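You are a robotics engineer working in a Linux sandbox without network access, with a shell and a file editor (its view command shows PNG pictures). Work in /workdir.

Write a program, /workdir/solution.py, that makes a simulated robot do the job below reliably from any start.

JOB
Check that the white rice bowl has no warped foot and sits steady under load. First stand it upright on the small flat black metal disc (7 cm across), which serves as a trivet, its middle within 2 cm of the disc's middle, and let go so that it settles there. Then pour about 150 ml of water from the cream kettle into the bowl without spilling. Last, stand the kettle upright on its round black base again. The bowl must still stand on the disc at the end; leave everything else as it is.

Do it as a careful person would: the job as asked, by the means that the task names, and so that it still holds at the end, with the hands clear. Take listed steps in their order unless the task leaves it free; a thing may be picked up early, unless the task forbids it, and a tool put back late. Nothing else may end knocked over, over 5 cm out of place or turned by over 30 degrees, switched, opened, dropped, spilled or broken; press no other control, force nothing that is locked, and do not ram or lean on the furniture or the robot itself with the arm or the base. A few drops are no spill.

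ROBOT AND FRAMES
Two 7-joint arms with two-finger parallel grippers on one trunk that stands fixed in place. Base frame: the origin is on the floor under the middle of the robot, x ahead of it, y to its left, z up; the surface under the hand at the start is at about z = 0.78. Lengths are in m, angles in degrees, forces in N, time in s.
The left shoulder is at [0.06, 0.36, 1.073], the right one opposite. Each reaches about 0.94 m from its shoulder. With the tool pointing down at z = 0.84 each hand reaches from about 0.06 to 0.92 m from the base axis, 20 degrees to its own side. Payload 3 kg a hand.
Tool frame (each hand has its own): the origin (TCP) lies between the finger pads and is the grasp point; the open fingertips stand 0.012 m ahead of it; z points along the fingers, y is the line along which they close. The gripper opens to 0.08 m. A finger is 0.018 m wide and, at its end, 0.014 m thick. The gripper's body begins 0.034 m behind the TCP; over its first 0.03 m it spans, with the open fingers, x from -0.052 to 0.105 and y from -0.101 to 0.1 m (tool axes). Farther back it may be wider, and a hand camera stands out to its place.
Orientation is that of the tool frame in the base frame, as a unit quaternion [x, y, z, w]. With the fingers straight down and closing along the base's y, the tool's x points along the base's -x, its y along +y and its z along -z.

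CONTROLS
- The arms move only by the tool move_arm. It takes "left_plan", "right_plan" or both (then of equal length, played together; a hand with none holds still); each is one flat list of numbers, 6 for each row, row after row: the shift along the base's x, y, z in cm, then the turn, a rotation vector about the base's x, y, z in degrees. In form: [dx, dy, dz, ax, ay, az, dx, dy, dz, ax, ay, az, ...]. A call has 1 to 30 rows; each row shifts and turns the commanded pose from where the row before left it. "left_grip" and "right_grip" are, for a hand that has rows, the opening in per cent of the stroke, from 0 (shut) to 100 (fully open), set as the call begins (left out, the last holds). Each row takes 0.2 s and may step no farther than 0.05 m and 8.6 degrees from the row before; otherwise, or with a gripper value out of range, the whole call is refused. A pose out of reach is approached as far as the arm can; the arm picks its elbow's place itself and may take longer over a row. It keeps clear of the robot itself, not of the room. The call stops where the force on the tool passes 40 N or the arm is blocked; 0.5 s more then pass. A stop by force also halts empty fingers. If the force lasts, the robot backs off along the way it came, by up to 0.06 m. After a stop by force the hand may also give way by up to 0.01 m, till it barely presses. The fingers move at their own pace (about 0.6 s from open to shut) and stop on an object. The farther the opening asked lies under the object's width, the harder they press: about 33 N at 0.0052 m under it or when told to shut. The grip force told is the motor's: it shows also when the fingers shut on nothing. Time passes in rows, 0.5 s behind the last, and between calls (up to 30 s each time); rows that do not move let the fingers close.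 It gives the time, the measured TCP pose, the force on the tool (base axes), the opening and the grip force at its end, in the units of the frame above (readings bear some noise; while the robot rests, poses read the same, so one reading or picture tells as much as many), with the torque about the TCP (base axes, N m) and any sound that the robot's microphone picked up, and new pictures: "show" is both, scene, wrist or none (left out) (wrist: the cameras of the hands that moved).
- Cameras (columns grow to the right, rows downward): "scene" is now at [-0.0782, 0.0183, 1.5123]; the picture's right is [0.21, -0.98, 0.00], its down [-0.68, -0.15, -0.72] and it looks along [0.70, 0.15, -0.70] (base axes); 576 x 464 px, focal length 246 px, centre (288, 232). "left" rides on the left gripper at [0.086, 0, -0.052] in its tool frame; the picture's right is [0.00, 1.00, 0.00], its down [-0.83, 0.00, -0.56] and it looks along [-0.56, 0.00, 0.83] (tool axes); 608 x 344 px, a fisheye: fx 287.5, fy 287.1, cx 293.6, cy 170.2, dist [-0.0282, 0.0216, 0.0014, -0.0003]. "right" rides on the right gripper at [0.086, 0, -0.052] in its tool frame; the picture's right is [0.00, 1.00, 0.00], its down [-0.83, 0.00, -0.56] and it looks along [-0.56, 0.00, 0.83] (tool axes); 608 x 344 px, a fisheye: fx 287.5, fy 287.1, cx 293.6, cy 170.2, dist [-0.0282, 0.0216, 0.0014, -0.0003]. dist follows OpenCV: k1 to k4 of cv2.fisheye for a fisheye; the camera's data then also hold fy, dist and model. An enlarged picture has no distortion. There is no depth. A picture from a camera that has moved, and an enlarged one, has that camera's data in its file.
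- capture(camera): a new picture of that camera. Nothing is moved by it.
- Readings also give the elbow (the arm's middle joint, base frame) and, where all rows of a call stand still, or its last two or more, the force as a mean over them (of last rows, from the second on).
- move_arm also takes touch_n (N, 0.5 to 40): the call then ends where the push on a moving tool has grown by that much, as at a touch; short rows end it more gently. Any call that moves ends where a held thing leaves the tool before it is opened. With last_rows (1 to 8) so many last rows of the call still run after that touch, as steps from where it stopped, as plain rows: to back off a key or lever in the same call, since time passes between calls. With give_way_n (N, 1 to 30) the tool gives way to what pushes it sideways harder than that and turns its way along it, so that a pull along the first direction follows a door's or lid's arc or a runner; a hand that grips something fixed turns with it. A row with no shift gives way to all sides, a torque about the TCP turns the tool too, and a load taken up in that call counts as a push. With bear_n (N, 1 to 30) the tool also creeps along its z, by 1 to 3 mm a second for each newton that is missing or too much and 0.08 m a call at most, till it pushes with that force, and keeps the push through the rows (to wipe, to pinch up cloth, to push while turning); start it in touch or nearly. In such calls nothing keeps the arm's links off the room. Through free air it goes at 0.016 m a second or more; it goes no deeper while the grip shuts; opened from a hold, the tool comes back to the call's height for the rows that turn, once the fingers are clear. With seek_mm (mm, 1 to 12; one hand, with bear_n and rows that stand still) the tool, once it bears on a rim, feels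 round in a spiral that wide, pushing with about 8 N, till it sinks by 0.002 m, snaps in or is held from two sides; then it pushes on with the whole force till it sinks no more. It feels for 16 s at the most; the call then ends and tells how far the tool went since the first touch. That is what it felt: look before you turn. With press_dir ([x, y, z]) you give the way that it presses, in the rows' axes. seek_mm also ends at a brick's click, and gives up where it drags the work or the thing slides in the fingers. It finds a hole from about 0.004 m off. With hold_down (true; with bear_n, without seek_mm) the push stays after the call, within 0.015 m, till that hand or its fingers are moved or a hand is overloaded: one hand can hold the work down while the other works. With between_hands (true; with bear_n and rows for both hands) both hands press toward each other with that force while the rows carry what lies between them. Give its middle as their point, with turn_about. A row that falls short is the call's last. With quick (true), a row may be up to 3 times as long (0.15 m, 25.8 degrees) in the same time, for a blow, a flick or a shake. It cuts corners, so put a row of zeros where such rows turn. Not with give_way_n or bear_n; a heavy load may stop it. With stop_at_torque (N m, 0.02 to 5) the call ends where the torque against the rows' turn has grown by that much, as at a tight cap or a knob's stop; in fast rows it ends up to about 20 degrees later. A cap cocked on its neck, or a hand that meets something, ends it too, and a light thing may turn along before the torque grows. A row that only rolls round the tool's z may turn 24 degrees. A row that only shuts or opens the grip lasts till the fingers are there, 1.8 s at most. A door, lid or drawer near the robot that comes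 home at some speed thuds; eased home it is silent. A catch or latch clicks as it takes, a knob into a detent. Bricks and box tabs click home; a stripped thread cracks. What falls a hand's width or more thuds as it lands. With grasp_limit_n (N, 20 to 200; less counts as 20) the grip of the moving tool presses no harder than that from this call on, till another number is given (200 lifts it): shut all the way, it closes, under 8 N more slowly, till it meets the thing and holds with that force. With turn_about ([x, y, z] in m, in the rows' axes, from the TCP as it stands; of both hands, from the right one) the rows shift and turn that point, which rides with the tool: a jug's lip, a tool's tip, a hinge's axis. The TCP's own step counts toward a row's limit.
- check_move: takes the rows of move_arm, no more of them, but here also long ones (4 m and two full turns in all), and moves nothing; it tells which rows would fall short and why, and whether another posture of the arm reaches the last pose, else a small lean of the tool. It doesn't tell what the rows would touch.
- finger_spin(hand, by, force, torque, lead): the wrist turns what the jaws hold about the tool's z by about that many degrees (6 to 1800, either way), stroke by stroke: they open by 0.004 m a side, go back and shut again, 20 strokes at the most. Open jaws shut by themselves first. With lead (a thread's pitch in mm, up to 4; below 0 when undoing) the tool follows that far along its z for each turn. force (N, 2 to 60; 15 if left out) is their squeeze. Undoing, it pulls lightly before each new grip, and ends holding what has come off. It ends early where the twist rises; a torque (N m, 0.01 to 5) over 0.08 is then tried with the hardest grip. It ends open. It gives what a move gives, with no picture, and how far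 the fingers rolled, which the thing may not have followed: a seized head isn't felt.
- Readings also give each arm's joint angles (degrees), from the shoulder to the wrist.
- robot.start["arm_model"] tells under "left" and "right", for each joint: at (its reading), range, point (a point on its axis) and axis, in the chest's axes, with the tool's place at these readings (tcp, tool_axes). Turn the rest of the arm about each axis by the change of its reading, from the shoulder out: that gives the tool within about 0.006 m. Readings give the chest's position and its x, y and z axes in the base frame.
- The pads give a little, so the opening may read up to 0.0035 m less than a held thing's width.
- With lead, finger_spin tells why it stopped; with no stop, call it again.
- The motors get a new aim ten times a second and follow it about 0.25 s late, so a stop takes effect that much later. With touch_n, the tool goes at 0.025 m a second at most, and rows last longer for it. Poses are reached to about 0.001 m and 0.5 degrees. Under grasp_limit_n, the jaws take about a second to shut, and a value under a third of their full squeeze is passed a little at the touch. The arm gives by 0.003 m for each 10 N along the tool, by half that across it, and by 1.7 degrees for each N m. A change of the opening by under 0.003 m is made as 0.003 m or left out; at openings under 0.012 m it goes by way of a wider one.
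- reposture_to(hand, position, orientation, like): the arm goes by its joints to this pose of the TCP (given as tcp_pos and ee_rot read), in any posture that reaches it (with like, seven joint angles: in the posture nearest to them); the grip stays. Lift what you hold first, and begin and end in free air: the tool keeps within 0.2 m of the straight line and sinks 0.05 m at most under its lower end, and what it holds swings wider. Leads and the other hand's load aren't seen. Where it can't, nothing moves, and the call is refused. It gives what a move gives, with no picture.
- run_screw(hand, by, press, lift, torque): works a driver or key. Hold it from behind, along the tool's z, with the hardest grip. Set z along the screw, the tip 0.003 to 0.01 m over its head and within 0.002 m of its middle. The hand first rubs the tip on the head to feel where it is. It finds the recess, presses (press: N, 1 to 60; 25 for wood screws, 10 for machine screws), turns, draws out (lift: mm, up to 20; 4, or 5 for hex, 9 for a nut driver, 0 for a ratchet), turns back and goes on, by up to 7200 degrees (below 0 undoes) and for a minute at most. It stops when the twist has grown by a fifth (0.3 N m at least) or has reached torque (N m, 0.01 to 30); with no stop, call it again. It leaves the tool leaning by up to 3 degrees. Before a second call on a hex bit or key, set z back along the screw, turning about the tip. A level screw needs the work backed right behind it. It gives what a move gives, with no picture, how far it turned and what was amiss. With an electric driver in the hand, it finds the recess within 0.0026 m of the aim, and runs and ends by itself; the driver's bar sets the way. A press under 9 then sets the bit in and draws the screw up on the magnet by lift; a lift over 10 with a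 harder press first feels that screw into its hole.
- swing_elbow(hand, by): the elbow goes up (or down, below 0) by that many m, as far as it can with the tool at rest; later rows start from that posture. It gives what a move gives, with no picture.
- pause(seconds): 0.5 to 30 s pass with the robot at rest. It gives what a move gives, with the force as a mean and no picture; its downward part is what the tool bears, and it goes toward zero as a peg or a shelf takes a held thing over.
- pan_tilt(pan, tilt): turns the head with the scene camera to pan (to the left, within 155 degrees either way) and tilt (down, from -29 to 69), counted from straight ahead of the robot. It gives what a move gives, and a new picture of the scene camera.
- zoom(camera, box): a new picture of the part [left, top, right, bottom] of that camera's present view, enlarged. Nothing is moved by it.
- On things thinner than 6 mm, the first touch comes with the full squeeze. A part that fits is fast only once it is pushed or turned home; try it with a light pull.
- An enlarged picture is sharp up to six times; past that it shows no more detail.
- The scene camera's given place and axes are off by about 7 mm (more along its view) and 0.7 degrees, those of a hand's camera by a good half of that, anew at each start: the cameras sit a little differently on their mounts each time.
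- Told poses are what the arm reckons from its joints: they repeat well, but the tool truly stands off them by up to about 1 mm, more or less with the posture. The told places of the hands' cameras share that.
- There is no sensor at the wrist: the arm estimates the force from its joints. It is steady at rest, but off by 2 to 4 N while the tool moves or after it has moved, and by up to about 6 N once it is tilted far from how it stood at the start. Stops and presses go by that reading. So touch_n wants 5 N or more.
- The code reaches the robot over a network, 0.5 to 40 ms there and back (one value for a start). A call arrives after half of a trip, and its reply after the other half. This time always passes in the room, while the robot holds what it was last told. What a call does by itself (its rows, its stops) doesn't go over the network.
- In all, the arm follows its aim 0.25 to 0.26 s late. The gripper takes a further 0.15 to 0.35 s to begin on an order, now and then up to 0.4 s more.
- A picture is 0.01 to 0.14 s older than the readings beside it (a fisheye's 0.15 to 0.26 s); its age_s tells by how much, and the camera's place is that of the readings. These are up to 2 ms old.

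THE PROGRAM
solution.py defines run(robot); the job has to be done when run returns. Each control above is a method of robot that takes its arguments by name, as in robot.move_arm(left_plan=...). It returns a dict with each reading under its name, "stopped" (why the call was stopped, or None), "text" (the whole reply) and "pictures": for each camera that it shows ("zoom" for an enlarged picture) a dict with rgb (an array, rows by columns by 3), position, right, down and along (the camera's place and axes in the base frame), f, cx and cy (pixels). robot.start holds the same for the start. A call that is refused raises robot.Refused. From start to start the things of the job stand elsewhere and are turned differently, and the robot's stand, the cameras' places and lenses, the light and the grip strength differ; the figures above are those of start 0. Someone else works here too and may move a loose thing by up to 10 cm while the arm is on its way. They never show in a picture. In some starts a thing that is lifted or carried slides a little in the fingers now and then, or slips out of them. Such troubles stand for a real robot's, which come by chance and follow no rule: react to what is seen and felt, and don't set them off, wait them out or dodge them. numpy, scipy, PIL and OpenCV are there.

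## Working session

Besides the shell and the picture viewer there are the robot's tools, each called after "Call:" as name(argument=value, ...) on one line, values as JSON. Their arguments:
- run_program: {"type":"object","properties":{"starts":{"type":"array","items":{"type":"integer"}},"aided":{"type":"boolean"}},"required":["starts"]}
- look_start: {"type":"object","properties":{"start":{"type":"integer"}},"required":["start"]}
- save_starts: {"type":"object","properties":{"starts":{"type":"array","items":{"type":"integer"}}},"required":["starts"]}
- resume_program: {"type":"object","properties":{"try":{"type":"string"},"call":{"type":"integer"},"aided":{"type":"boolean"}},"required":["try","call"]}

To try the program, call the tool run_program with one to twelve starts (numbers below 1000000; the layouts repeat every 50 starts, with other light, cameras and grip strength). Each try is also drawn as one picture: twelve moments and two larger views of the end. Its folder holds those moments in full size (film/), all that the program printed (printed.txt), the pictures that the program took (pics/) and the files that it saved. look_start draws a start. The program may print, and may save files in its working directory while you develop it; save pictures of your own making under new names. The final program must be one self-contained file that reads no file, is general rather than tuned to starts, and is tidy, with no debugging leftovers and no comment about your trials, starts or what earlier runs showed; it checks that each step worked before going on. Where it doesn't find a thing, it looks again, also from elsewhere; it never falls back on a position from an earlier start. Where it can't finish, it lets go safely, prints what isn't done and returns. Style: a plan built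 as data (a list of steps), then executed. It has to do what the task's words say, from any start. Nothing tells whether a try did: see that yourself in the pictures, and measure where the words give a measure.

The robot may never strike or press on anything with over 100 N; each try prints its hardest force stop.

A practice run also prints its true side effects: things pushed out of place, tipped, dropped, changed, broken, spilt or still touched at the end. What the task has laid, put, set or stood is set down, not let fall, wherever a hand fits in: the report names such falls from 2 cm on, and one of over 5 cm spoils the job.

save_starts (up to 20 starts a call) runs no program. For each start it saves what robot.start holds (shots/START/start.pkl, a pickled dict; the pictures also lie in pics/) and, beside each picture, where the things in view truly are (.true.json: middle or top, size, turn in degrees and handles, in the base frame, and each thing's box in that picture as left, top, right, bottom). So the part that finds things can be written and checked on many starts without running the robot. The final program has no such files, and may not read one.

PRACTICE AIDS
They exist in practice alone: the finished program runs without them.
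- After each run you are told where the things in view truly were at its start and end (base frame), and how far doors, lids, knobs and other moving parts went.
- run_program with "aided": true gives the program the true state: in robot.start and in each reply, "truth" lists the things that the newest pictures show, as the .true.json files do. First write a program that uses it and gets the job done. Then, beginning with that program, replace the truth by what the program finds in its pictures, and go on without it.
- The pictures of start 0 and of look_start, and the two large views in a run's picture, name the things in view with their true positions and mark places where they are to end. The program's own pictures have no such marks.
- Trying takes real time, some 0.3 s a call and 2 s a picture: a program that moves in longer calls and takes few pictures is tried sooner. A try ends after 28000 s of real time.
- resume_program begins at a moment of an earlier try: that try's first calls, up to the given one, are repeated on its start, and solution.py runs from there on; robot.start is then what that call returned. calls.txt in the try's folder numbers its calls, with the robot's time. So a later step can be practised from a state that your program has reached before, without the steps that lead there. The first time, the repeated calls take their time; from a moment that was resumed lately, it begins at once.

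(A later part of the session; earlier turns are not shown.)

View /tmp/m.png

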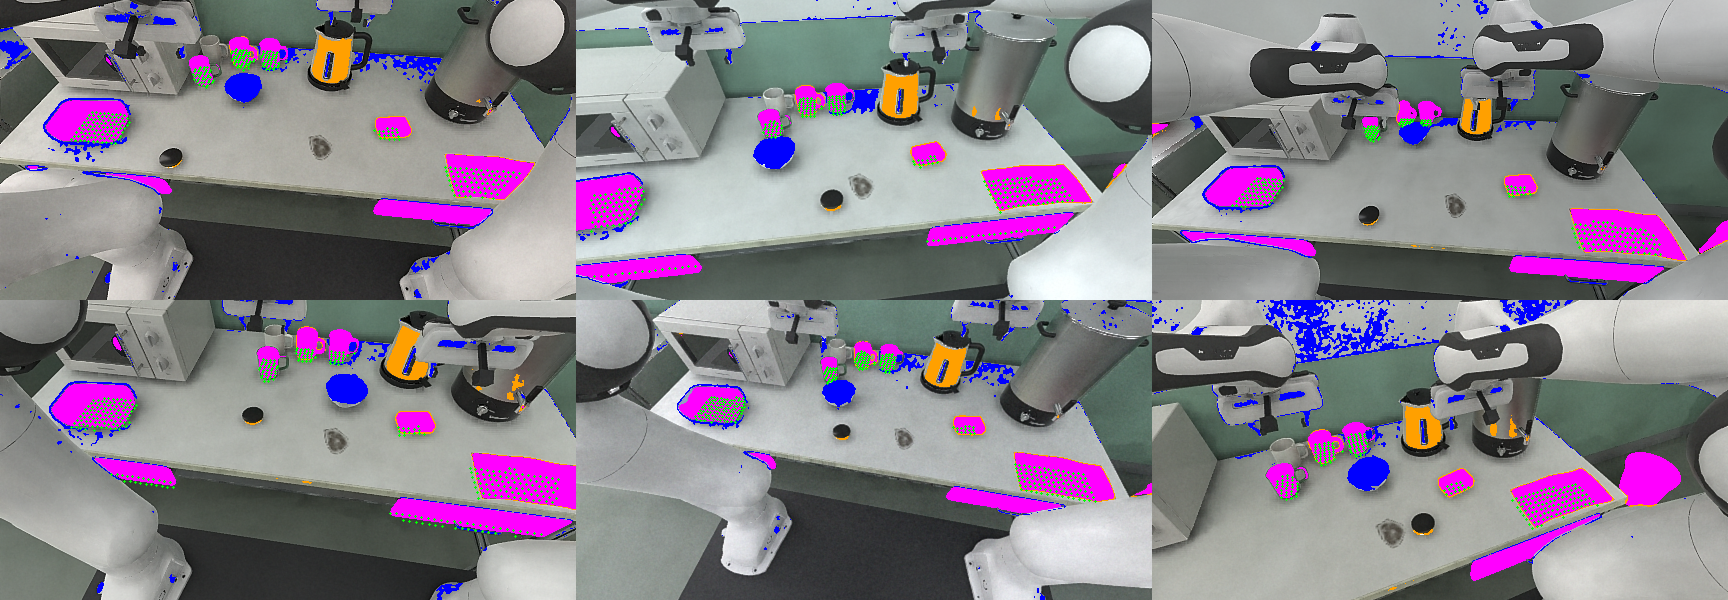

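```bash
cd /workdir; wc -l src/*.py dev/*.py; cat src/a_geometry.py src/b_arm.py
```

```text
  113 src/a_geometry.py
  165 src/b_arm.py
  104 src/c_camera.py
  110 src/d_things.py
   69 src/e_rig.py
   85 src/f_routes.py
  186 src/g_job.py
   41 dev/cam.py
   17 dev/e1.py
   18 dev/e2.py
   18 dev/e3.py
   19 dev/e4.py
   23 dev/e5.py
   76 dev/e6.py
   24 dev/e7.py
   23 dev/e8.py
   25 dev/e9.py
  132 dev/kin.py
    8 dev/layouts.py
  110 dev/lib.py
    3 dev/logs.py
   18 dev/mont.py
   37 dev/plan1.py
   29 dev/plan2.py
   22 dev/plan3.py
   65 dev/proto.py
   26 dev/shape.py
   70 dev/shim.py
   13 dev/summ.py
   30 dev/v0.py
   20 dev/v1.py
   16 dev/v2.py
   26 dev/x1.py
 1741 total
"""Stand the rice bowl on the trivet, pour 150 ml of water into it, put the kettle back.

Lengths are in m and angles in degrees, in the base frame unless a tool frame is named.
A pose is a pair (position, rotation matrix); most helpers also take stacks of them.
"""
from types import SimpleNamespace

import cv2
import numpy as np
from scipy.ndimage import distance_transform_edt, map_coordinates
from scipy.spatial.transform import Rotation

TABLE = 0.78
UP = np.array([0.0, 0.0, 1.0])
HANDS = ("left", "right")
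SIDE = {"left": 1, "right": -1}

BOWL_RADIUS, BOWL_HEIGHT = 0.065, 0.063
PINCH_RADIUS, PINCH_HEIGHT, PINCH_DIP = 0.0585, 0.049, 73
DISC_RADIUS, DISC_HEIGHT = 0.035, 0.0165
SEAT = TABLE + 0.016                            # height of the kettle's foot on its base
KNOB_OUT, KNOB_HEIGHT = 0.013, 0.224            # from the middle of the kettle's foot
HOOK_OUT, HOOK_HEIGHT = 0.102, 0.145
POURING_LIP = np.array([0.064, 0.0, 0.176])     # lip of the hooked, tilted kettle, tool frame
LAST_DIP = 96


class Trouble(Exception):
    """A step cannot be finished."""


# ---------------------------------------------------------------- geometry

def heading(angle):
    a = np.radians(angle)
    return np.stack([np.cos(a), np.sin(a), np.zeros_like(a)], -1)


def bearing(v):
    return np.degrees(np.arctan2(v[..., 1], v[..., 0]))


def wrap(angle):
    return (angle + 180) % 360 - 180


def spin(axis, angle):
    a = np.radians(angle)
    i, j = (axis + 1) % 3, (axis + 2) % 3
    R = np.zeros(np.shape(a) + (3, 3))
    R[..., axis, axis] = 1
    R[..., i, i] = R[..., j, j] = np.cos(a)
    R[..., j, i], R[..., i, j] = np.sin(a), -np.sin(a)
    return R


def tool_axes(yaw, dip, roll=0):
    """Fingers toward yaw and dip below level; at roll 0 the camera is on top."""
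    level = np.array([[0.0, 0.0, 1.0], [0.0, -1.0, 0.0], [1.0, 0.0, 0.0]])
    return spin(2, yaw) @ spin(1, dip) @ level @ spin(2, roll)


def at_height(place, z):
    return np.array([place[0], place[1], z])


def raised(pose, by):
    return pose[0] + by * UP, pose[1]


def backed(pose, by):
    return pose[0] - by * pose[1][..., 2], pose[1]


def apart(a, b):
    return np.hypot(a[0] - b[0], a[1] - b[1])


def vectors(*parts):
    return np.stack(np.broadcast_arrays(*parts), -1)


def ring(radius, z, count):
    return radius * heading(np.arange(count) * 360 / count) + z * UP


def home_pose(hand):
    """High up at the arm's own side, out of the head's view of the counter."""
    return np.array([0.32, 0.52 * SIDE[hand], 1.28]), tool_axes(0, 90, 180)


def pinch_pose(foot, yaw, roll):
    """Fingers astride the wall of a bowl, on the side opposite yaw."""
    return foot + PINCH_HEIGHT * UP - PINCH_RADIUS * heading(yaw), tool_axes(yaw, PINCH_DIP, roll)


def knob_pose(foot, spout, yaw, dip):
    """Fingers round the lid's knob of a kettle whose spout points that way."""
    return foot + KNOB_HEIGHT * UP + KNOB_OUT * heading(spout), tool_axes(yaw, dip, 180)


def hook_pose(foot, spout):
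    """Level fingers that shut round the handle, with its bar caught behind the pads."""
    return foot + HOOK_HEIGHT * UP - HOOK_OUT * heading(spout), tool_axes(spout, 0)


def pour_pose(bowl, yaw, dip):
    """The lip a little short of the bowl's middle, as low as the kettle's foot allows."""
    R = tool_axes(yaw, dip)
    z = TABLE + np.interp(dip, [40, 55, 70, 80], [0.24, 0.195, 0.145, 0.115])
    return at_height(bowl, z) - 0.02 * heading(yaw) - R @ POURING_LIP, R


# ---------------------------------------------------------------- arm model and route planning

def rods(*parts):
    """Balls (centres, radii) along rods given as (one end, other end, radius, count)."""
    centres = [a + (b - a) * s for a, b, _, n in parts for s in np.linspace(0, 1, n)]
    return np.stack(centres, -2), np.array([r for _, _, r, n in parts for _ in range(n)])


def tool_rods(*parts):
    return rods(*[(np.array(a), np.array(b), r, n) for a, b, r, n in parts])


GRIPPER = (((0, 0, -0.215), (0, 0, -0.11), 0.05, 3), ((-0.05, 0, -0.125), (0.05, 0, -0.125), 0.04, 2),
           ((0, -0.075, -0.066), (0, 0.075, -0.066), 0.034, 5), ((0.09, 0, -0.06), (0.09, 0, -0.06), 0.028, 1))
PALM = tool_rods(*GRIPPER)
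OPEN_HAND = tool_rods(*GRIPPER, ((0, -0.04, -0.005), (0, 0.04, -0.005), 0.018, 2))
KETTLE_IN_HAND = tool_rods(*GRIPPER, ((-0.075, 0, 0.1), (-0.02, 0, 0.1), 0.072, 2),
                           *[((-0.135, y, 0.1 + z), (0.03, 0.75 * y, 0.1 + 0.75 * z), 0.02, 2)
                             for y, z, _ in ring(0.065, 0, 6)], ((-0.13, -0.09, 0.05), (0.06, 0, 0.113), 0.02, 2))


def bowl_in_hand(roll):
    p, R = pinch_pose(np.zeros(3), 0, roll)
    return tool_rods(*GRIPPER, *[((c - p) @ R, (c - p) @ R, 0.02, 1) for c in ring(0.047, 0.055, 8)])


class Arm:
    """Kinematics of one arm, for many postures (rad) at once."""

    def __init__(self, start, hand):
        model = start["arm_model"][hand]
        chest, origin = np.array(start["chest axes"]).T, np.array(start["chest position"])
        axes = np.array(model["axis"]) @ chest.T
        self.hand = hand
        self.zero = np.radians(model["at"])
        self.low, self.high = np.radians(model["range"]).T
        self.low[[3, 5]] = np.radians([24, -5])     # short of a straight elbow and a straight wrist
        self.points = np.array(model["point"]) @ chest.T + origin
        self.axes = axes / np.linalg.norm(axes, axis=1, keepdims=True)
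        self.tcp = np.array(model["tcp"]) @ chest.T + origin
        self.tool = Rotation.from_matrix(chest @ np.array(model["tool_axes"]).T).as_matrix()

    def forward(self, q):
        """The tool's pose, and a point and the direction of each joint's axis."""
        R, shift = np.eye(3), np.zeros(q.shape[:-1] + (3,))
        points, axes = [], []
        for i, (point, axis) in enumerate(zip(self.points, self.axes)):
            points.append(R @ point + shift)
            K, turn = np.cross(np.eye(3), axis), (q[..., i] - self.zero[i])[..., None, None]
            R = R @ (np.eye(3) + np.sin(turn) * K + (1 - np.cos(turn)) * (K @ K))
            shift = points[-1] - R @ point
            axes.append(R @ axis)
        return R @ self.tcp + shift, R @ self.tool, np.stack(points, -2), np.stack(axes, -2)

    def toward(self, q, p, R):
        """One least-motion step toward the pose, and how far off the tool was before it."""
        tcp, tool, points, axes = self.forward(q)
        error = np.concatenate([p - tcp, 0.3 * Rotation.from_matrix(R @ tool.swapaxes(1, 2)).as_rotvec()], 1)
        J = np.concatenate([np.cross(axes, tcp[:, None] - points), 0.3 * axes], 2)
        step = (J @ np.linalg.solve(J.swapaxes(1, 2) @ J + 2e-5 * np.eye(6), error[..., None]))[..., 0]
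        step *= np.minimum(1, 0.4 / (np.abs(step).max(1, keepdims=True) + 1e-9))
        return np.clip(q + step, self.low, self.high), np.linalg.norm(error, axis=1)

    def glide(self, q, pose):
        """The postures along a straight move to the pose, and the worst miss on the way."""
        p0, R0 = self.forward(q)[:2]
        turn = Rotation.from_matrix(pose[1] @ R0.swapaxes(1, 2)).as_rotvec()
        length = np.maximum(np.linalg.norm(pose[0] - p0, axis=1) / 0.07, np.linalg.norm(turn, axis=1) / 0.25)
        steps = int(np.quantile(length, 0.8)) + 1
        track, miss = [q], np.zeros(len(q))
        for s in np.arange(1, steps + 1) / steps:
            p, R = p0 + s * (pose[0] - p0), Rotation.from_rotvec(s * turn).as_matrix() @ R0
            for _ in range(3):
                q, error = self.toward(q, p, R)
            track.append(q)
            miss = np.maximum(miss, error)
        return np.array(track), miss

    def balls(self, q, shape=OPEN_HAND):
        """Balls that cover the arm from the elbow on, then the given shape in its tool frame."""
        tcp, tool, points, axes = self.forward(q)
        elbow, hinge, wrist = points[..., 3, :], axes[..., 3, :], points[..., 5, :]
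        fore = axes[..., 4, :] * np.sign(((wrist - elbow) * axes[..., 4, :]).sum(-1, keepdims=True))
        bulge = -SIDE[self.hand] * axes[..., 5, :]
        centres, radii = rods((points[..., 2, :], elbow, 0.075, 1),
                              (elbow - 0.05 * hinge, elbow + 0.05 * hinge, 0.075, 2),
                              (wrist - 0.36 * fore, wrist - 0.18 * fore, 0.065, 3),
                              (wrist - 0.18 * fore + 0.05 * bulge, wrist + 0.075 * bulge, 0.055, 4),
                              (wrist, wrist, 0.06, 1))
        held = tcp[..., None, :] + shape[0] @ tool.swapaxes(-1, -2)
        return np.concatenate([centres, held], -2), np.concatenate([radii, shape[1]])


def prism(beside, top):
    """Distance function of an upright body, from that of its outline on the counter."""
    def distance(points):
        out, over = beside(points[..., 0], points[..., 1]), points[..., 2] - top
        return np.where((out > 0) & (over > 0), np.hypot(out, over), np.maximum(out, over))
    return distance


def post(place, radius, top):
    return prism(lambda x, y: np.hypot(x - place[0], y - place[1]) - radius, top)


def block(low, high):
    """Distance function of a box."""
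    def distance(points):
        out = np.maximum(np.array(low) - points, points - np.array(high))
        return np.linalg.norm(np.maximum(out, 0), axis=-1) + np.minimum(out.max(-1), 0)
    return distance


def cluster(balls):
    """Distance function of a set of balls."""
    centres, radii = balls[0].reshape(-1, 3), np.resize(balls[1], balls[0].size // 3)

    def distance(points):
        squares = (points ** 2).sum(-1)[..., None] + (centres ** 2).sum(-1) - 2 * points @ centres.T
        return (np.sqrt(np.maximum(squares, 0)) - radii).min(-1)
    return distance


COUNTER = block((0.24, -2, 0), (2, 2, TABLE - 0.01))
KEEP_OUT = [block((0.98, -2, 0), (2, 2, 3)),                  # the wall behind the counter
            block((0.6, 0.49, 0), (2, 2, TABLE + 0.28)),      # the corner with the microwave
            post((-0.15, 0.0), 0.1, 2.0)]                     # the robot's own neck


class Trial:
    """Many variants of one arm's route, simulated side by side. Margins are in m."""

    def __init__(self, arm, q, count):
        self.arm, self.q = arm, np.tile(q, (count, 1))
        self.margin, self.cost = np.ones(count), np.zeros(count)

    def through(self, poses, shape, obstacles):
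        arm = self.arm
        for pose in poses:
            track, miss = arm.glide(self.q, pose)
            centres, radii = arm.balls(track[1:], shape)
            gaps = [(distance(centres) - radii).min((0, 2)) for distance in obstacles]
            own = post(arm.points[1], 0.08, arm.points[1][2] + 0.09)(centres[:, :, 8:]) - radii[8:]
            room = np.minimum(track[1:] - arm.low, arm.high - track[1:]).min((0, 2))
            jumps = np.abs(np.diff(track, axis=0))
            margins = np.array(gaps + [own.min((0, 2)), room / 7, (0.6 - jumps.max((0, 2))) / 4, 0.06 - 20 * miss])
            self.margin = np.minimum(self.margin, margins.min(0))
            self.cost += (np.maximum(1 - margins / 0.05, 0) ** 3).sum(0) + 0.004 * np.linalg.norm(jumps, axis=2).sum(0)
            self.q = track[-1]


def search(rate, bounds, count=160, rounds=8):
    """The parameters within the bounds that rate best, and their rating (differential evolution)."""
    random = np.random.default_rng(0)
    low, high = np.array(bounds, float).T
    x = random.uniform(low, high, (3 * count, len(low)))
    scores = rate(*x.T)
    for k in range(rounds):
        elite = np.argsort(-scores)[:count // 6]
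        a, b, c = x[random.choice(elite, (3, count))]
        new = np.clip(a + 0.6 * (b - c) + random.normal(0, 0.04 * 0.75 ** k, a.shape) * (high - low), low, high)
        x, scores = np.vstack([x[elite], new]), np.concatenate([scores[elite], rate(*new.T)])
    return x[scores.argmax()], scores.max()
```

```bash
cd /workdir; cat src/c_camera.py src/d_things.py
```

```text
# ---------------------------------------------------------------- pictures and outline fitting

class Picture:
    """A picture whose layers are read at points in space."""

    def __init__(self, data, shift=0):
        self.data = data
        self.eye = np.array(data["position"]) + shift
        self.axes = np.array([data["right"], data["down"], data["along"]])
        rgb = cv2.GaussianBlur(np.asarray(data["rgb"], np.float32), (0, 0), 0.6)
        grey, logs = rgb.mean(2), np.log(cv2.GaussianBlur(rgb, (0, 0), 0.8) + 20)
        self.layers = {"bright": grey / np.percentile(grey, 80), "red": logs[..., 0],
                       "warm": logs[..., 0] - logs[..., 2], "green": logs[..., 1] - logs[..., ::2].mean(2)}

    def project(self, points):
        data = self.data
        x, y, z = np.moveaxis((points - self.eye) @ self.axes.T, -1, 0)
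        if data.get("model") == "fisheye":
            out = np.hypot(x, y) + 1e-9
            angle = np.arctan2(out, z)
            scale = angle * np.polyval([*data["dist"][::-1], 1], angle ** 2) / out
        else:
            scale = 1 / np.maximum(z, 1e-3)
        return data["cx"] + data["f"] * x * scale, data["cy"] + data.get("fy", data["f"]) * y * scale

    def read(self, layer, points):
        """The layer's value at each point; NaN outside the picture."""
        u, v = self.project(points)
        return map_coordinates(self.layers[layer], [v, u], order=1, cval=np.nan)

    def box(self, centre, radius):
        """The part of the picture that holds a ball."""
        u, v = self.project(centre)
        half = radius * self.data["f"] / ((centre - self.eye) @ self.axes[2])
        height, width = self.layers["bright"].shape
        box = np.clip([u - 1.25 * half, v - half, u + 1.25 * half, v + half], 0, [width, height] * 2)
        return [int(edge) for edge in box]


def unit(v):
    return v / np.linalg.norm(v, axis=-1, keepdims=True)


def polyline(corners, count):
    """Evenly spaced points along a line through the corners, and its direction at them."""
    corners = np.array(corners, float)
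    run = np.concatenate([[0], np.cumsum(np.linalg.norm(np.diff(corners, axis=0), axis=1))])
    at = (np.arange(count) + 0.5) / count * run[-1]
    before, after = (np.stack([np.interp(at + d, run, c) for c in corners.T], 1) for d in (-5e-4, 5e-4))
    return (before + after) / 2, after - before


def edge(corners, count, eye, inside):
    """Points along a line, and the normals that lead away from the inside as the eye sees it."""
    points, tangents = polyline(corners, count)
    normals = unit(np.cross(tangents, points - eye))
    return points, normals * np.sign((normals * (points - inside)).sum(1, keepdims=True))


def circle(radius, z, eye, count):
    return edge(ring(radius, z, 60)[np.arange(61) % 60], count, eye, z * UP)


def silhouette(profile, eye, count):
    """The outline of a convex round body, given as (radius, height) pairs."""
    points = np.concatenate([ring(r, z, 60) for r, z in profile])
    view = unit(points.mean(0) - eye)
    across = np.linalg.svd(view[None])[2][1:]
    flat = (points - eye) @ across.T / ((points - eye) @ view)[:, None]
    hull = cv2.convexHull(np.float32(1000 * flat), returnPoints=False)[:, 0]
    return edge(points[np.append(hull, hull[0])], count, eye, points.mean(0))


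def where(outline, keep):
    chosen = keep(outline[0])
    return outline[0][chosen], outline[1][chosen]


def fit(picture, model, pose, spans):
    """Lays a model on a picture. model(eye) lists (outline, layer, step of the layer along the
    normals); pose(*offsets) places it, for offsets within the spans. Returns the best pose and
    how well it matches, up to 1."""
    spans = np.array(spans, float)
    best, reach = 0 * spans, spans
    for width in (0.005, 0.002, 0.0007):
        p, R = pose(*best)
        eye = (picture.eye - p) @ R
        edges = model(eye)
        pixel = np.linalg.norm(eye) / picture.data["f"]

        def match(*offsets):
            p, R = pose(*offsets)
            votes = []
            for (points, normals), layer, step in edges:
                sides = points + np.multiply.outer([[1], [-1]], max(width, 1.3 * pixel))[..., None] * normals
                high, low = (picture.read(layer, p[..., None, :] + side @ R.swapaxes(-1, -2)) for side in sides)
                votes.append(np.tanh((high - low) / step))
            votes = np.concatenate(votes, 1)
            return np.nansum(votes, 1) / np.maximum(np.isfinite(votes).sum(1), 0.6 * votes.shape[1])

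        bounds = np.stack([np.maximum(best - reach, -spans), np.minimum(best + reach, spans)], 1)
        best, quality = search(match, bounds, 50 * len(spans), 3 * len(spans) + 4)
        reach = reach / 2
    return (*pose(*best), quality)
# ---------------------------------------------------------------- how the things look
# Each model is given about the middle of the thing's foot, the kettle's with its spout along x.

BOWL_PROFILE = [(0.024, 0.0), (0.042, 0.017), (0.051, 0.031), (0.0585, 0.046), (0.066, 0.062)]
HANDLE = [(-0.068, 0, 0.178), (-0.1, 0, 0.181), (-0.113, 0, 0.173), (-0.121, 0, 0.162),
          (-0.126, 0, 0.065), (-0.117, 0, 0.0515), (-0.105, 0, 0.044), (-0.084, 0, 0.04)]
SWITCH = np.array([(0.107, -0.013, 0.022), (0.1255, -0.013, 0.021), (0.1255, 0.013, 0.021),
                   (0.107, 0.013, 0.022)]) @ spin(2, 120).T


def pads_model(eye):
    """The dark pads of the open fingers, in the tool frame."""
    corners = np.array([(0.009, 0.0405, 0.0089), (0.009, 0.0495, 0.0089), (0.009, 0.0495, -0.0056),
                        (0.009, 0.0396, -0.0146), (0.009, 0.0346, -0.0146)])
    return [(edge(corners * (1, side, 1), 30, eye, (0.009, 0.04 * side, -0.005)), "bright", 0.4) for side in (1, -1)]


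def bowl_model(eye):
    """Bluer than the counter, with a bright band for a rim."""
    return [(silhouette(BOWL_PROFILE, eye, 60), "warm", 0.04), (circle(0.066, 0.062, eye, 40), "bright", -0.08),
            (circle(0.0615, 0.061, eye, 40), "bright", 0.08)]


def disc_model(eye):
    return [(silhouette([(0.034, 0.007), (0.0347, 0.0127), (0.004, DISC_HEIGHT)], eye, 50), "bright", 0.5)]


def base_model(eye):
    """The front of the base, which a kettle on it does not hide."""
    outline = silhouette([(0.0885, -0.014), (0.0885, 0.005)], eye, 70)
    return [(where(outline, lambda p: p @ unit(eye * (1, 1, 0)) > -0.02), "bright", 0.5)]


def kettle_model(eye):
    """Both sides of the handle, the flanks, the lid, the black band round the foot and the switch."""
    bar, along = polyline(HANDLE, 36)
    across = unit(np.cross(along, bar - eye))
    body = silhouette([(0.08, 0.02), (0.061, 0.19)], eye, 70)
    return [((bar + 0.011 * across, across), "bright", 0.3), ((bar - 0.011 * across, -across), "bright", 0.3),
            (where(body, lambda p: abs(p[:, 2] - 0.105) < 0.078), "warm", -0.1),
            (silhouette([(0.0595, 0.1978), (0.045, 0.2035), (0.02, 0.208)], eye, 50), "bright", 0.3),
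            (where(circle(0.08, 0.02, eye, 60), lambda p: p @ unit(eye * (1, 1, 0)) > 0.04), "bright", -0.4),
            (edge(SWITCH, 12, eye, SWITCH.mean(0)), "bright", 0.3)]


def mount_error(picture, tool):
    """How far a hand camera sits from its told place (tool frame), by where it sees its own fingers."""
    p, R = tool
    seen, _, quality = fit(picture, pads_model, lambda *shift: (p - vectors(*shift) @ R.T, R), [0.012] * 3)
    return (p - seen) @ R if quality > 0.4 else np.zeros(3)


def upright(place, yaw=0):
    """Poses of a thing that stands near the place."""
    return lambda dx, dy, turn=0.0: (place + vectors(dx, dy, 0.0), spin(2, yaw + turn))


def loose(place):
    """Poses of a bowl near the place, tilted about the middle of its rim."""
    def pose(dx, dy, dz, about_x, about_y):
        R = spin(0, about_x) @ spin(1, about_y)
        return place + vectors(dx, dy, dz) + BOWL_HEIGHT * (UP - R[..., 2]), R
    return pose


# Where, seen along x, a thing shows (1) or does not show (-1) a kind of colour.
SIGNS = {
    "bowl": [("pale", 1, ring(0.048, 0.058, 10)), ("pale", 1, ring(0.02, 0.05, 4)), ("pale", -1, ring(0.088, 0.05, 14))],
    "disc": [("dark", 1, ring(0.02, 0.014, 8)), ("dark", -1, ring(0.052, 0.008, 14))],
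    "kettle": [("cream", 1, np.concatenate([ring(0.03, z, 4) for z in (0.04, 0.08, 0.12)])),
               ("cream", -1, np.array([(0, y, z) for y in (-0.095, 0.095) for z in (0.06, 0.14)])),
               ("dark", 1, ring(0.085, 0.015, 12)[4:9]), ("dark", 1, ring(0.03, 0.215, 5))],
    "urn": [("dark", 1, ring(0.11, 0.02, 18)[6:13]), ("dark", 1, ring(0.11, 0.07, 18)[6:13]),
            ("dark", -1, ring(0.15, 0.0, 18)[6:13]), ("dark", -1, ring(0.11, 0.14, 18)[7:12])]}


class Overview:
    """A picture of the whole counter, sorted by colour against the counter's own."""
    CORNER, CELL = np.array([0.26, -0.7, TABLE]), 0.008

    def __init__(self, picture):
        self.picture = picture
        self.grid = self.CORNER + self.CELL * vectors(*np.indices((90, 190)), 0)
        counter = {name: np.nanmedian(picture.read(name, self.grid[10:60, 50:140])) for name in picture.layers}
        bright = picture.layers["bright"] / counter["bright"]
        warm, green = (picture.layers[name] - counter[name] for name in ("warm", "green"))
        cream = (bright > 0.55) & (abs(warm - 0.27) < 0.17) & (abs(green) < 0.1)
        kinds = {"dark": bright < 0.45, "cream": cream,
                 "pale": (bright > 0.7) & (abs(warm + 0.11) < 0.088) & (abs(green) < 0.04),
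                 "coloured": (np.hypot(warm, 1.5 * green) > 0.25) & ~cream}
        picture.layers.update({name: np.float32(mask) for name, mask in kinds.items()})

    def candidates(self, name, count=3):
        """The places on the counter that look most like the thing's foot, best first."""
        places = self.grid[:, :165].reshape(-1, 3)
        facing = spin(2, bearing(places - self.picture.eye)).swapaxes(1, 2)
        score = sum(sign * np.nan_to_num(self.picture.read(kind, places[:, None] + points @ facing)).mean(1)
                    for kind, sign, points in SIGNS[name])
        for _ in range(count):
            best = places[score.argmax()]
            near = np.linalg.norm(places - best, axis=1) < 0.06
            yield places[near & (score > score.max() - 0.1)].mean(0)
            score[near] = -9

    def clutter(self):
        """Distance function of the coloured things of about a mug's height."""
        taken = np.all([self.picture.read("coloured", self.grid + z * UP) > 0.5 for z in (0.02, 0.06)], 0)
        free = distance_transform_edt(~taken) * self.CELL
        cells = lambda x, y: [(x - self.CORNER[0]) / self.CELL, (y - self.CORNER[1]) / self.CELL]
        return prism(lambda x, y: map_coordinates(free, cells(x, y), order=1, mode="nearest"), TABLE + 0.1)
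```

```bash
cd /workdir; cat src/e_rig.py src/f_routes.py
```

```text
# ---------------------------------------------------------------- the robot

class Rig:
    """The robot and its latest readings."""

    def __init__(self, robot):
        self.robot, self.readings = robot, robot.start
        self.arms = {hand: Arm(robot.start, hand) for hand in HANDS}
        self.mounts = {hand: mount_error(Picture(robot.start["pictures"][hand]), self.pose(hand)) for hand in HANDS}
        self.head = Picture(robot.start["pictures"]["scene"])

    def pose(self, hand):
        turn = Rotation.from_quat(self.readings[hand + "_ee_rot"])
        return np.array(self.readings[hand + "_tcp_pos"]), turn.as_matrix()

    def posture(self, hand):
        return np.radians(self.readings[hand + "_joint angles"])

    def opening(self, hand):
        return self.readings[hand + "_opening"]

    def play(self, hand, rows, grip=None, **options):
        """Plays rows. Tells whether a touch ended them; any other stop is trouble."""
        if grip is not None:
            options[hand + "_grip"] = grip
        for first in range(0, len(rows), 30):
            plan = {hand + "_plan": np.ravel(rows[first:first + 30]).tolist()}
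            self.readings = self.robot.move_arm(**plan, **options)
            stopped = self.readings["stopped"]
            if stopped and "as was asked" in stopped:
                return True
            if stopped:
                raise Trouble(f"the {hand} arm stopped: {stopped}")
        return False

    def move(self, hand, *poses, step=0.03, turn=6, start=None, **options):
        """Goes straight from pose to pose, by at most step and turn a row. Tells whether a touch ended it."""
        rows = []
        for (p0, R0), (p, R) in zip((start or self.pose(hand),) + poses, poses):
            rotation = Rotation.from_matrix(R @ R0.T).as_rotvec(degrees=True)
            count = int(max(np.linalg.norm(p - p0) / step, np.linalg.norm(rotation) / turn)) + 1
            rows += [np.concatenate([100 * (p - p0), rotation]) / count] * count
        touched = self.play(hand, rows, **options)
        if not touched and np.linalg.norm(self.pose(hand)[0] - poses[-1][0]) > 0.02:
            raise Trouble(f"the {hand} hand fell short of its aim")
        return touched

    def grip(self, hand, percent, **options):
        self.play(hand, np.zeros((9, 6)), grip=percent, **options)
        return self.opening(hand)

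    def weigh(self, hand, seconds=1.0):
        """The load on the resting hand, in N. It is only good for changes while the arm does not move."""
        self.readings = self.robot.pause(seconds=seconds)
        return -self.readings[hand + "_mean force"][2]

    def look(self, hand):
        self.readings = self.robot.pause(seconds=0.5)
        return Picture(self.robot.capture(camera=hand)["pictures"][hand], self.pose(hand)[1] @ self.mounts[hand])

    def turn_head(self, pan, tilt):
        self.readings = self.robot.pan_tilt(pan=pan, tilt=tilt)
        self.head = Picture(self.readings["pictures"]["scene"])

    def zoom(self, centre, radius):
        """An enlarged head picture of a ball in space."""
        return Picture(self.robot.zoom(camera="scene", box=self.head.box(centre, radius))["pictures"]["zoom"])


# ---------------------------------------------------------------- routes
# A route is a list of legs (poses, shape of the hand and its load, obstacles). Its free
# parameters are chosen by simulating the arm along it.

CARRY_HEIGHT = 0.03
HOOK_BACK = 0.075


def kettle_obstacles(foot):
    return [post(foot, 0.135, SEAT + 0.175), post(foot, 0.06, SEAT + 0.2)]


def bowl_obstacle(foot):
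    return post(foot, BOWL_RADIUS, foot[2] + BOWL_HEIGHT)


def bowl_route(scene, hand, roll, yaw, last_yaw, detour):
    pinch = pinch_pose(scene.bowl, yaw, roll)
    lifted = pinch_pose(at_height(scene.bowl, TABLE + CARRY_HEIGHT), yaw, roll)
    over, R = pinch_pose(at_height(scene.disc, TABLE + CARRY_HEIGHT), last_yaw, roll)
    beside = over - 0.07 * R[..., 0]            # from here the camera sees the disc past the bowl
    midway = (lifted[0] + beside) / 2 + np.cross(UP, beside - lifted[0]) * np.asarray(detour)[..., None]
    around = [COUNTER, scene.clutter, *kettle_obstacles(scene.kettle)]
    return [([raised(pinch, 0.2)], OPEN_HAND, around),
            ([pinch], PALM, around),
            ([lifted, (midway, tool_axes((yaw + last_yaw) / 2, PINCH_DIP, roll)), (beside, R)], bowl_in_hand(roll), around),
            ([(over, R)], bowl_in_hand(roll), around),
            ([raised((over, R), 0.2), home_pose(hand)], OPEN_HAND, around)]


BOWL_BOUNDS = [(-75, 75), (-100, 100), (-0.4, 0.4)]


def twist_route(scene, hand, by, yaw, dip):
    arc = [knob_pose(scene.kettle, scene.spout + by * s, yaw + by * (s - 0.5), dip) for s in np.linspace(0, 1, 7)]
    around = [COUNTER, scene.clutter, *kettle_obstacles(scene.kettle)]
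    return [([raised(backed(arc[0], 0.12), 0.06)], OPEN_HAND, around),
            (arc, PALM, around),
            ([raised(backed(arc[-1], 0.12), 0.06), home_pose(hand)], OPEN_HAND, around)]


TWIST_BOUNDS = [(-70, 70), (50, 88)]


def kettle_route(scene, hand, spout, x, y, z, yaw, dip, wait_x, wait_y, wait_z, wait_yaw, pour_yaw):
    hook = hook_pose(scene.kettle, spout)
    ready = backed(hook, HOOK_BACK)
    waiting = vectors(wait_x, wait_y, wait_z), tool_axes(wait_yaw, 30)
    around = [COUNTER, scene.clutter, bowl_obstacle(scene.bowl)]
    sight = cluster(rods((scene.bowl + 0.05 * UP, (scene.bowl + scene.eye) / 2, 0.035, 12)))
    return [([(vectors(x, y, z), tool_axes(yaw, dip)), raised(ready, 0.15)], OPEN_HAND,
             around + kettle_obstacles(scene.kettle)),
            ([ready, hook], PALM, around),
            ([raised(hook, 0.06), backed(raised(hook, 0.1), 0.04)], PALM, around),
            ([waiting], KETTLE_IN_HAND, around),
            ([waiting], KETTLE_IN_HAND, [sight]),
            ([pour_pose(scene.bowl, pour_yaw, 40)], KETTLE_IN_HAND, around),
            ([pour_pose(scene.bowl, pour_yaw, d) for d in (55, 70, 83, LAST_DIP)], KETTLE_IN_HAND, around[:2])]


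KETTLE_BOUNDS = [(0.3, 0.65), (-0.4, 0.4), (1.1, 1.35), (-100, 100), (20, 70),
                 (0.35, 0.72), (-0.35, 0.45), (1.08, 1.3), (-90, 110), (-110, 110)]


def best_route(rig, scene, route, choices, bounds, count=40, rounds=3, price=lambda *free: 0):
    """Tries each choice (a hand and fixed arguments); returns the arguments of the route with most room."""
    found = []
    for hand, *fixed in choices:
        other = HANDS[hand == "left"]
        room = KEEP_OUT + [post(scene.urn, 0.16, TABLE + 0.44), cluster(rig.arms[other].balls(rig.posture(other)))]

        def trial(*free):
            result = Trial(rig.arms[hand], rig.posture(hand), len(free[0]))
            for poses, shape, obstacles in route(scene, hand, *fixed, *free):
                result.through(poses, shape, room + obstacles)
            return result

        free, score = search(lambda *x: -trial(*x).cost - price(*x), bounds, count, rounds)
        found.append((score, trial(*free[:, None]).margin[0], (hand, *fixed, *free)))
    _, margin, arguments = max(found)
    if margin < -0.02:
        raise Trouble("no free route for either arm")
    return arguments
```

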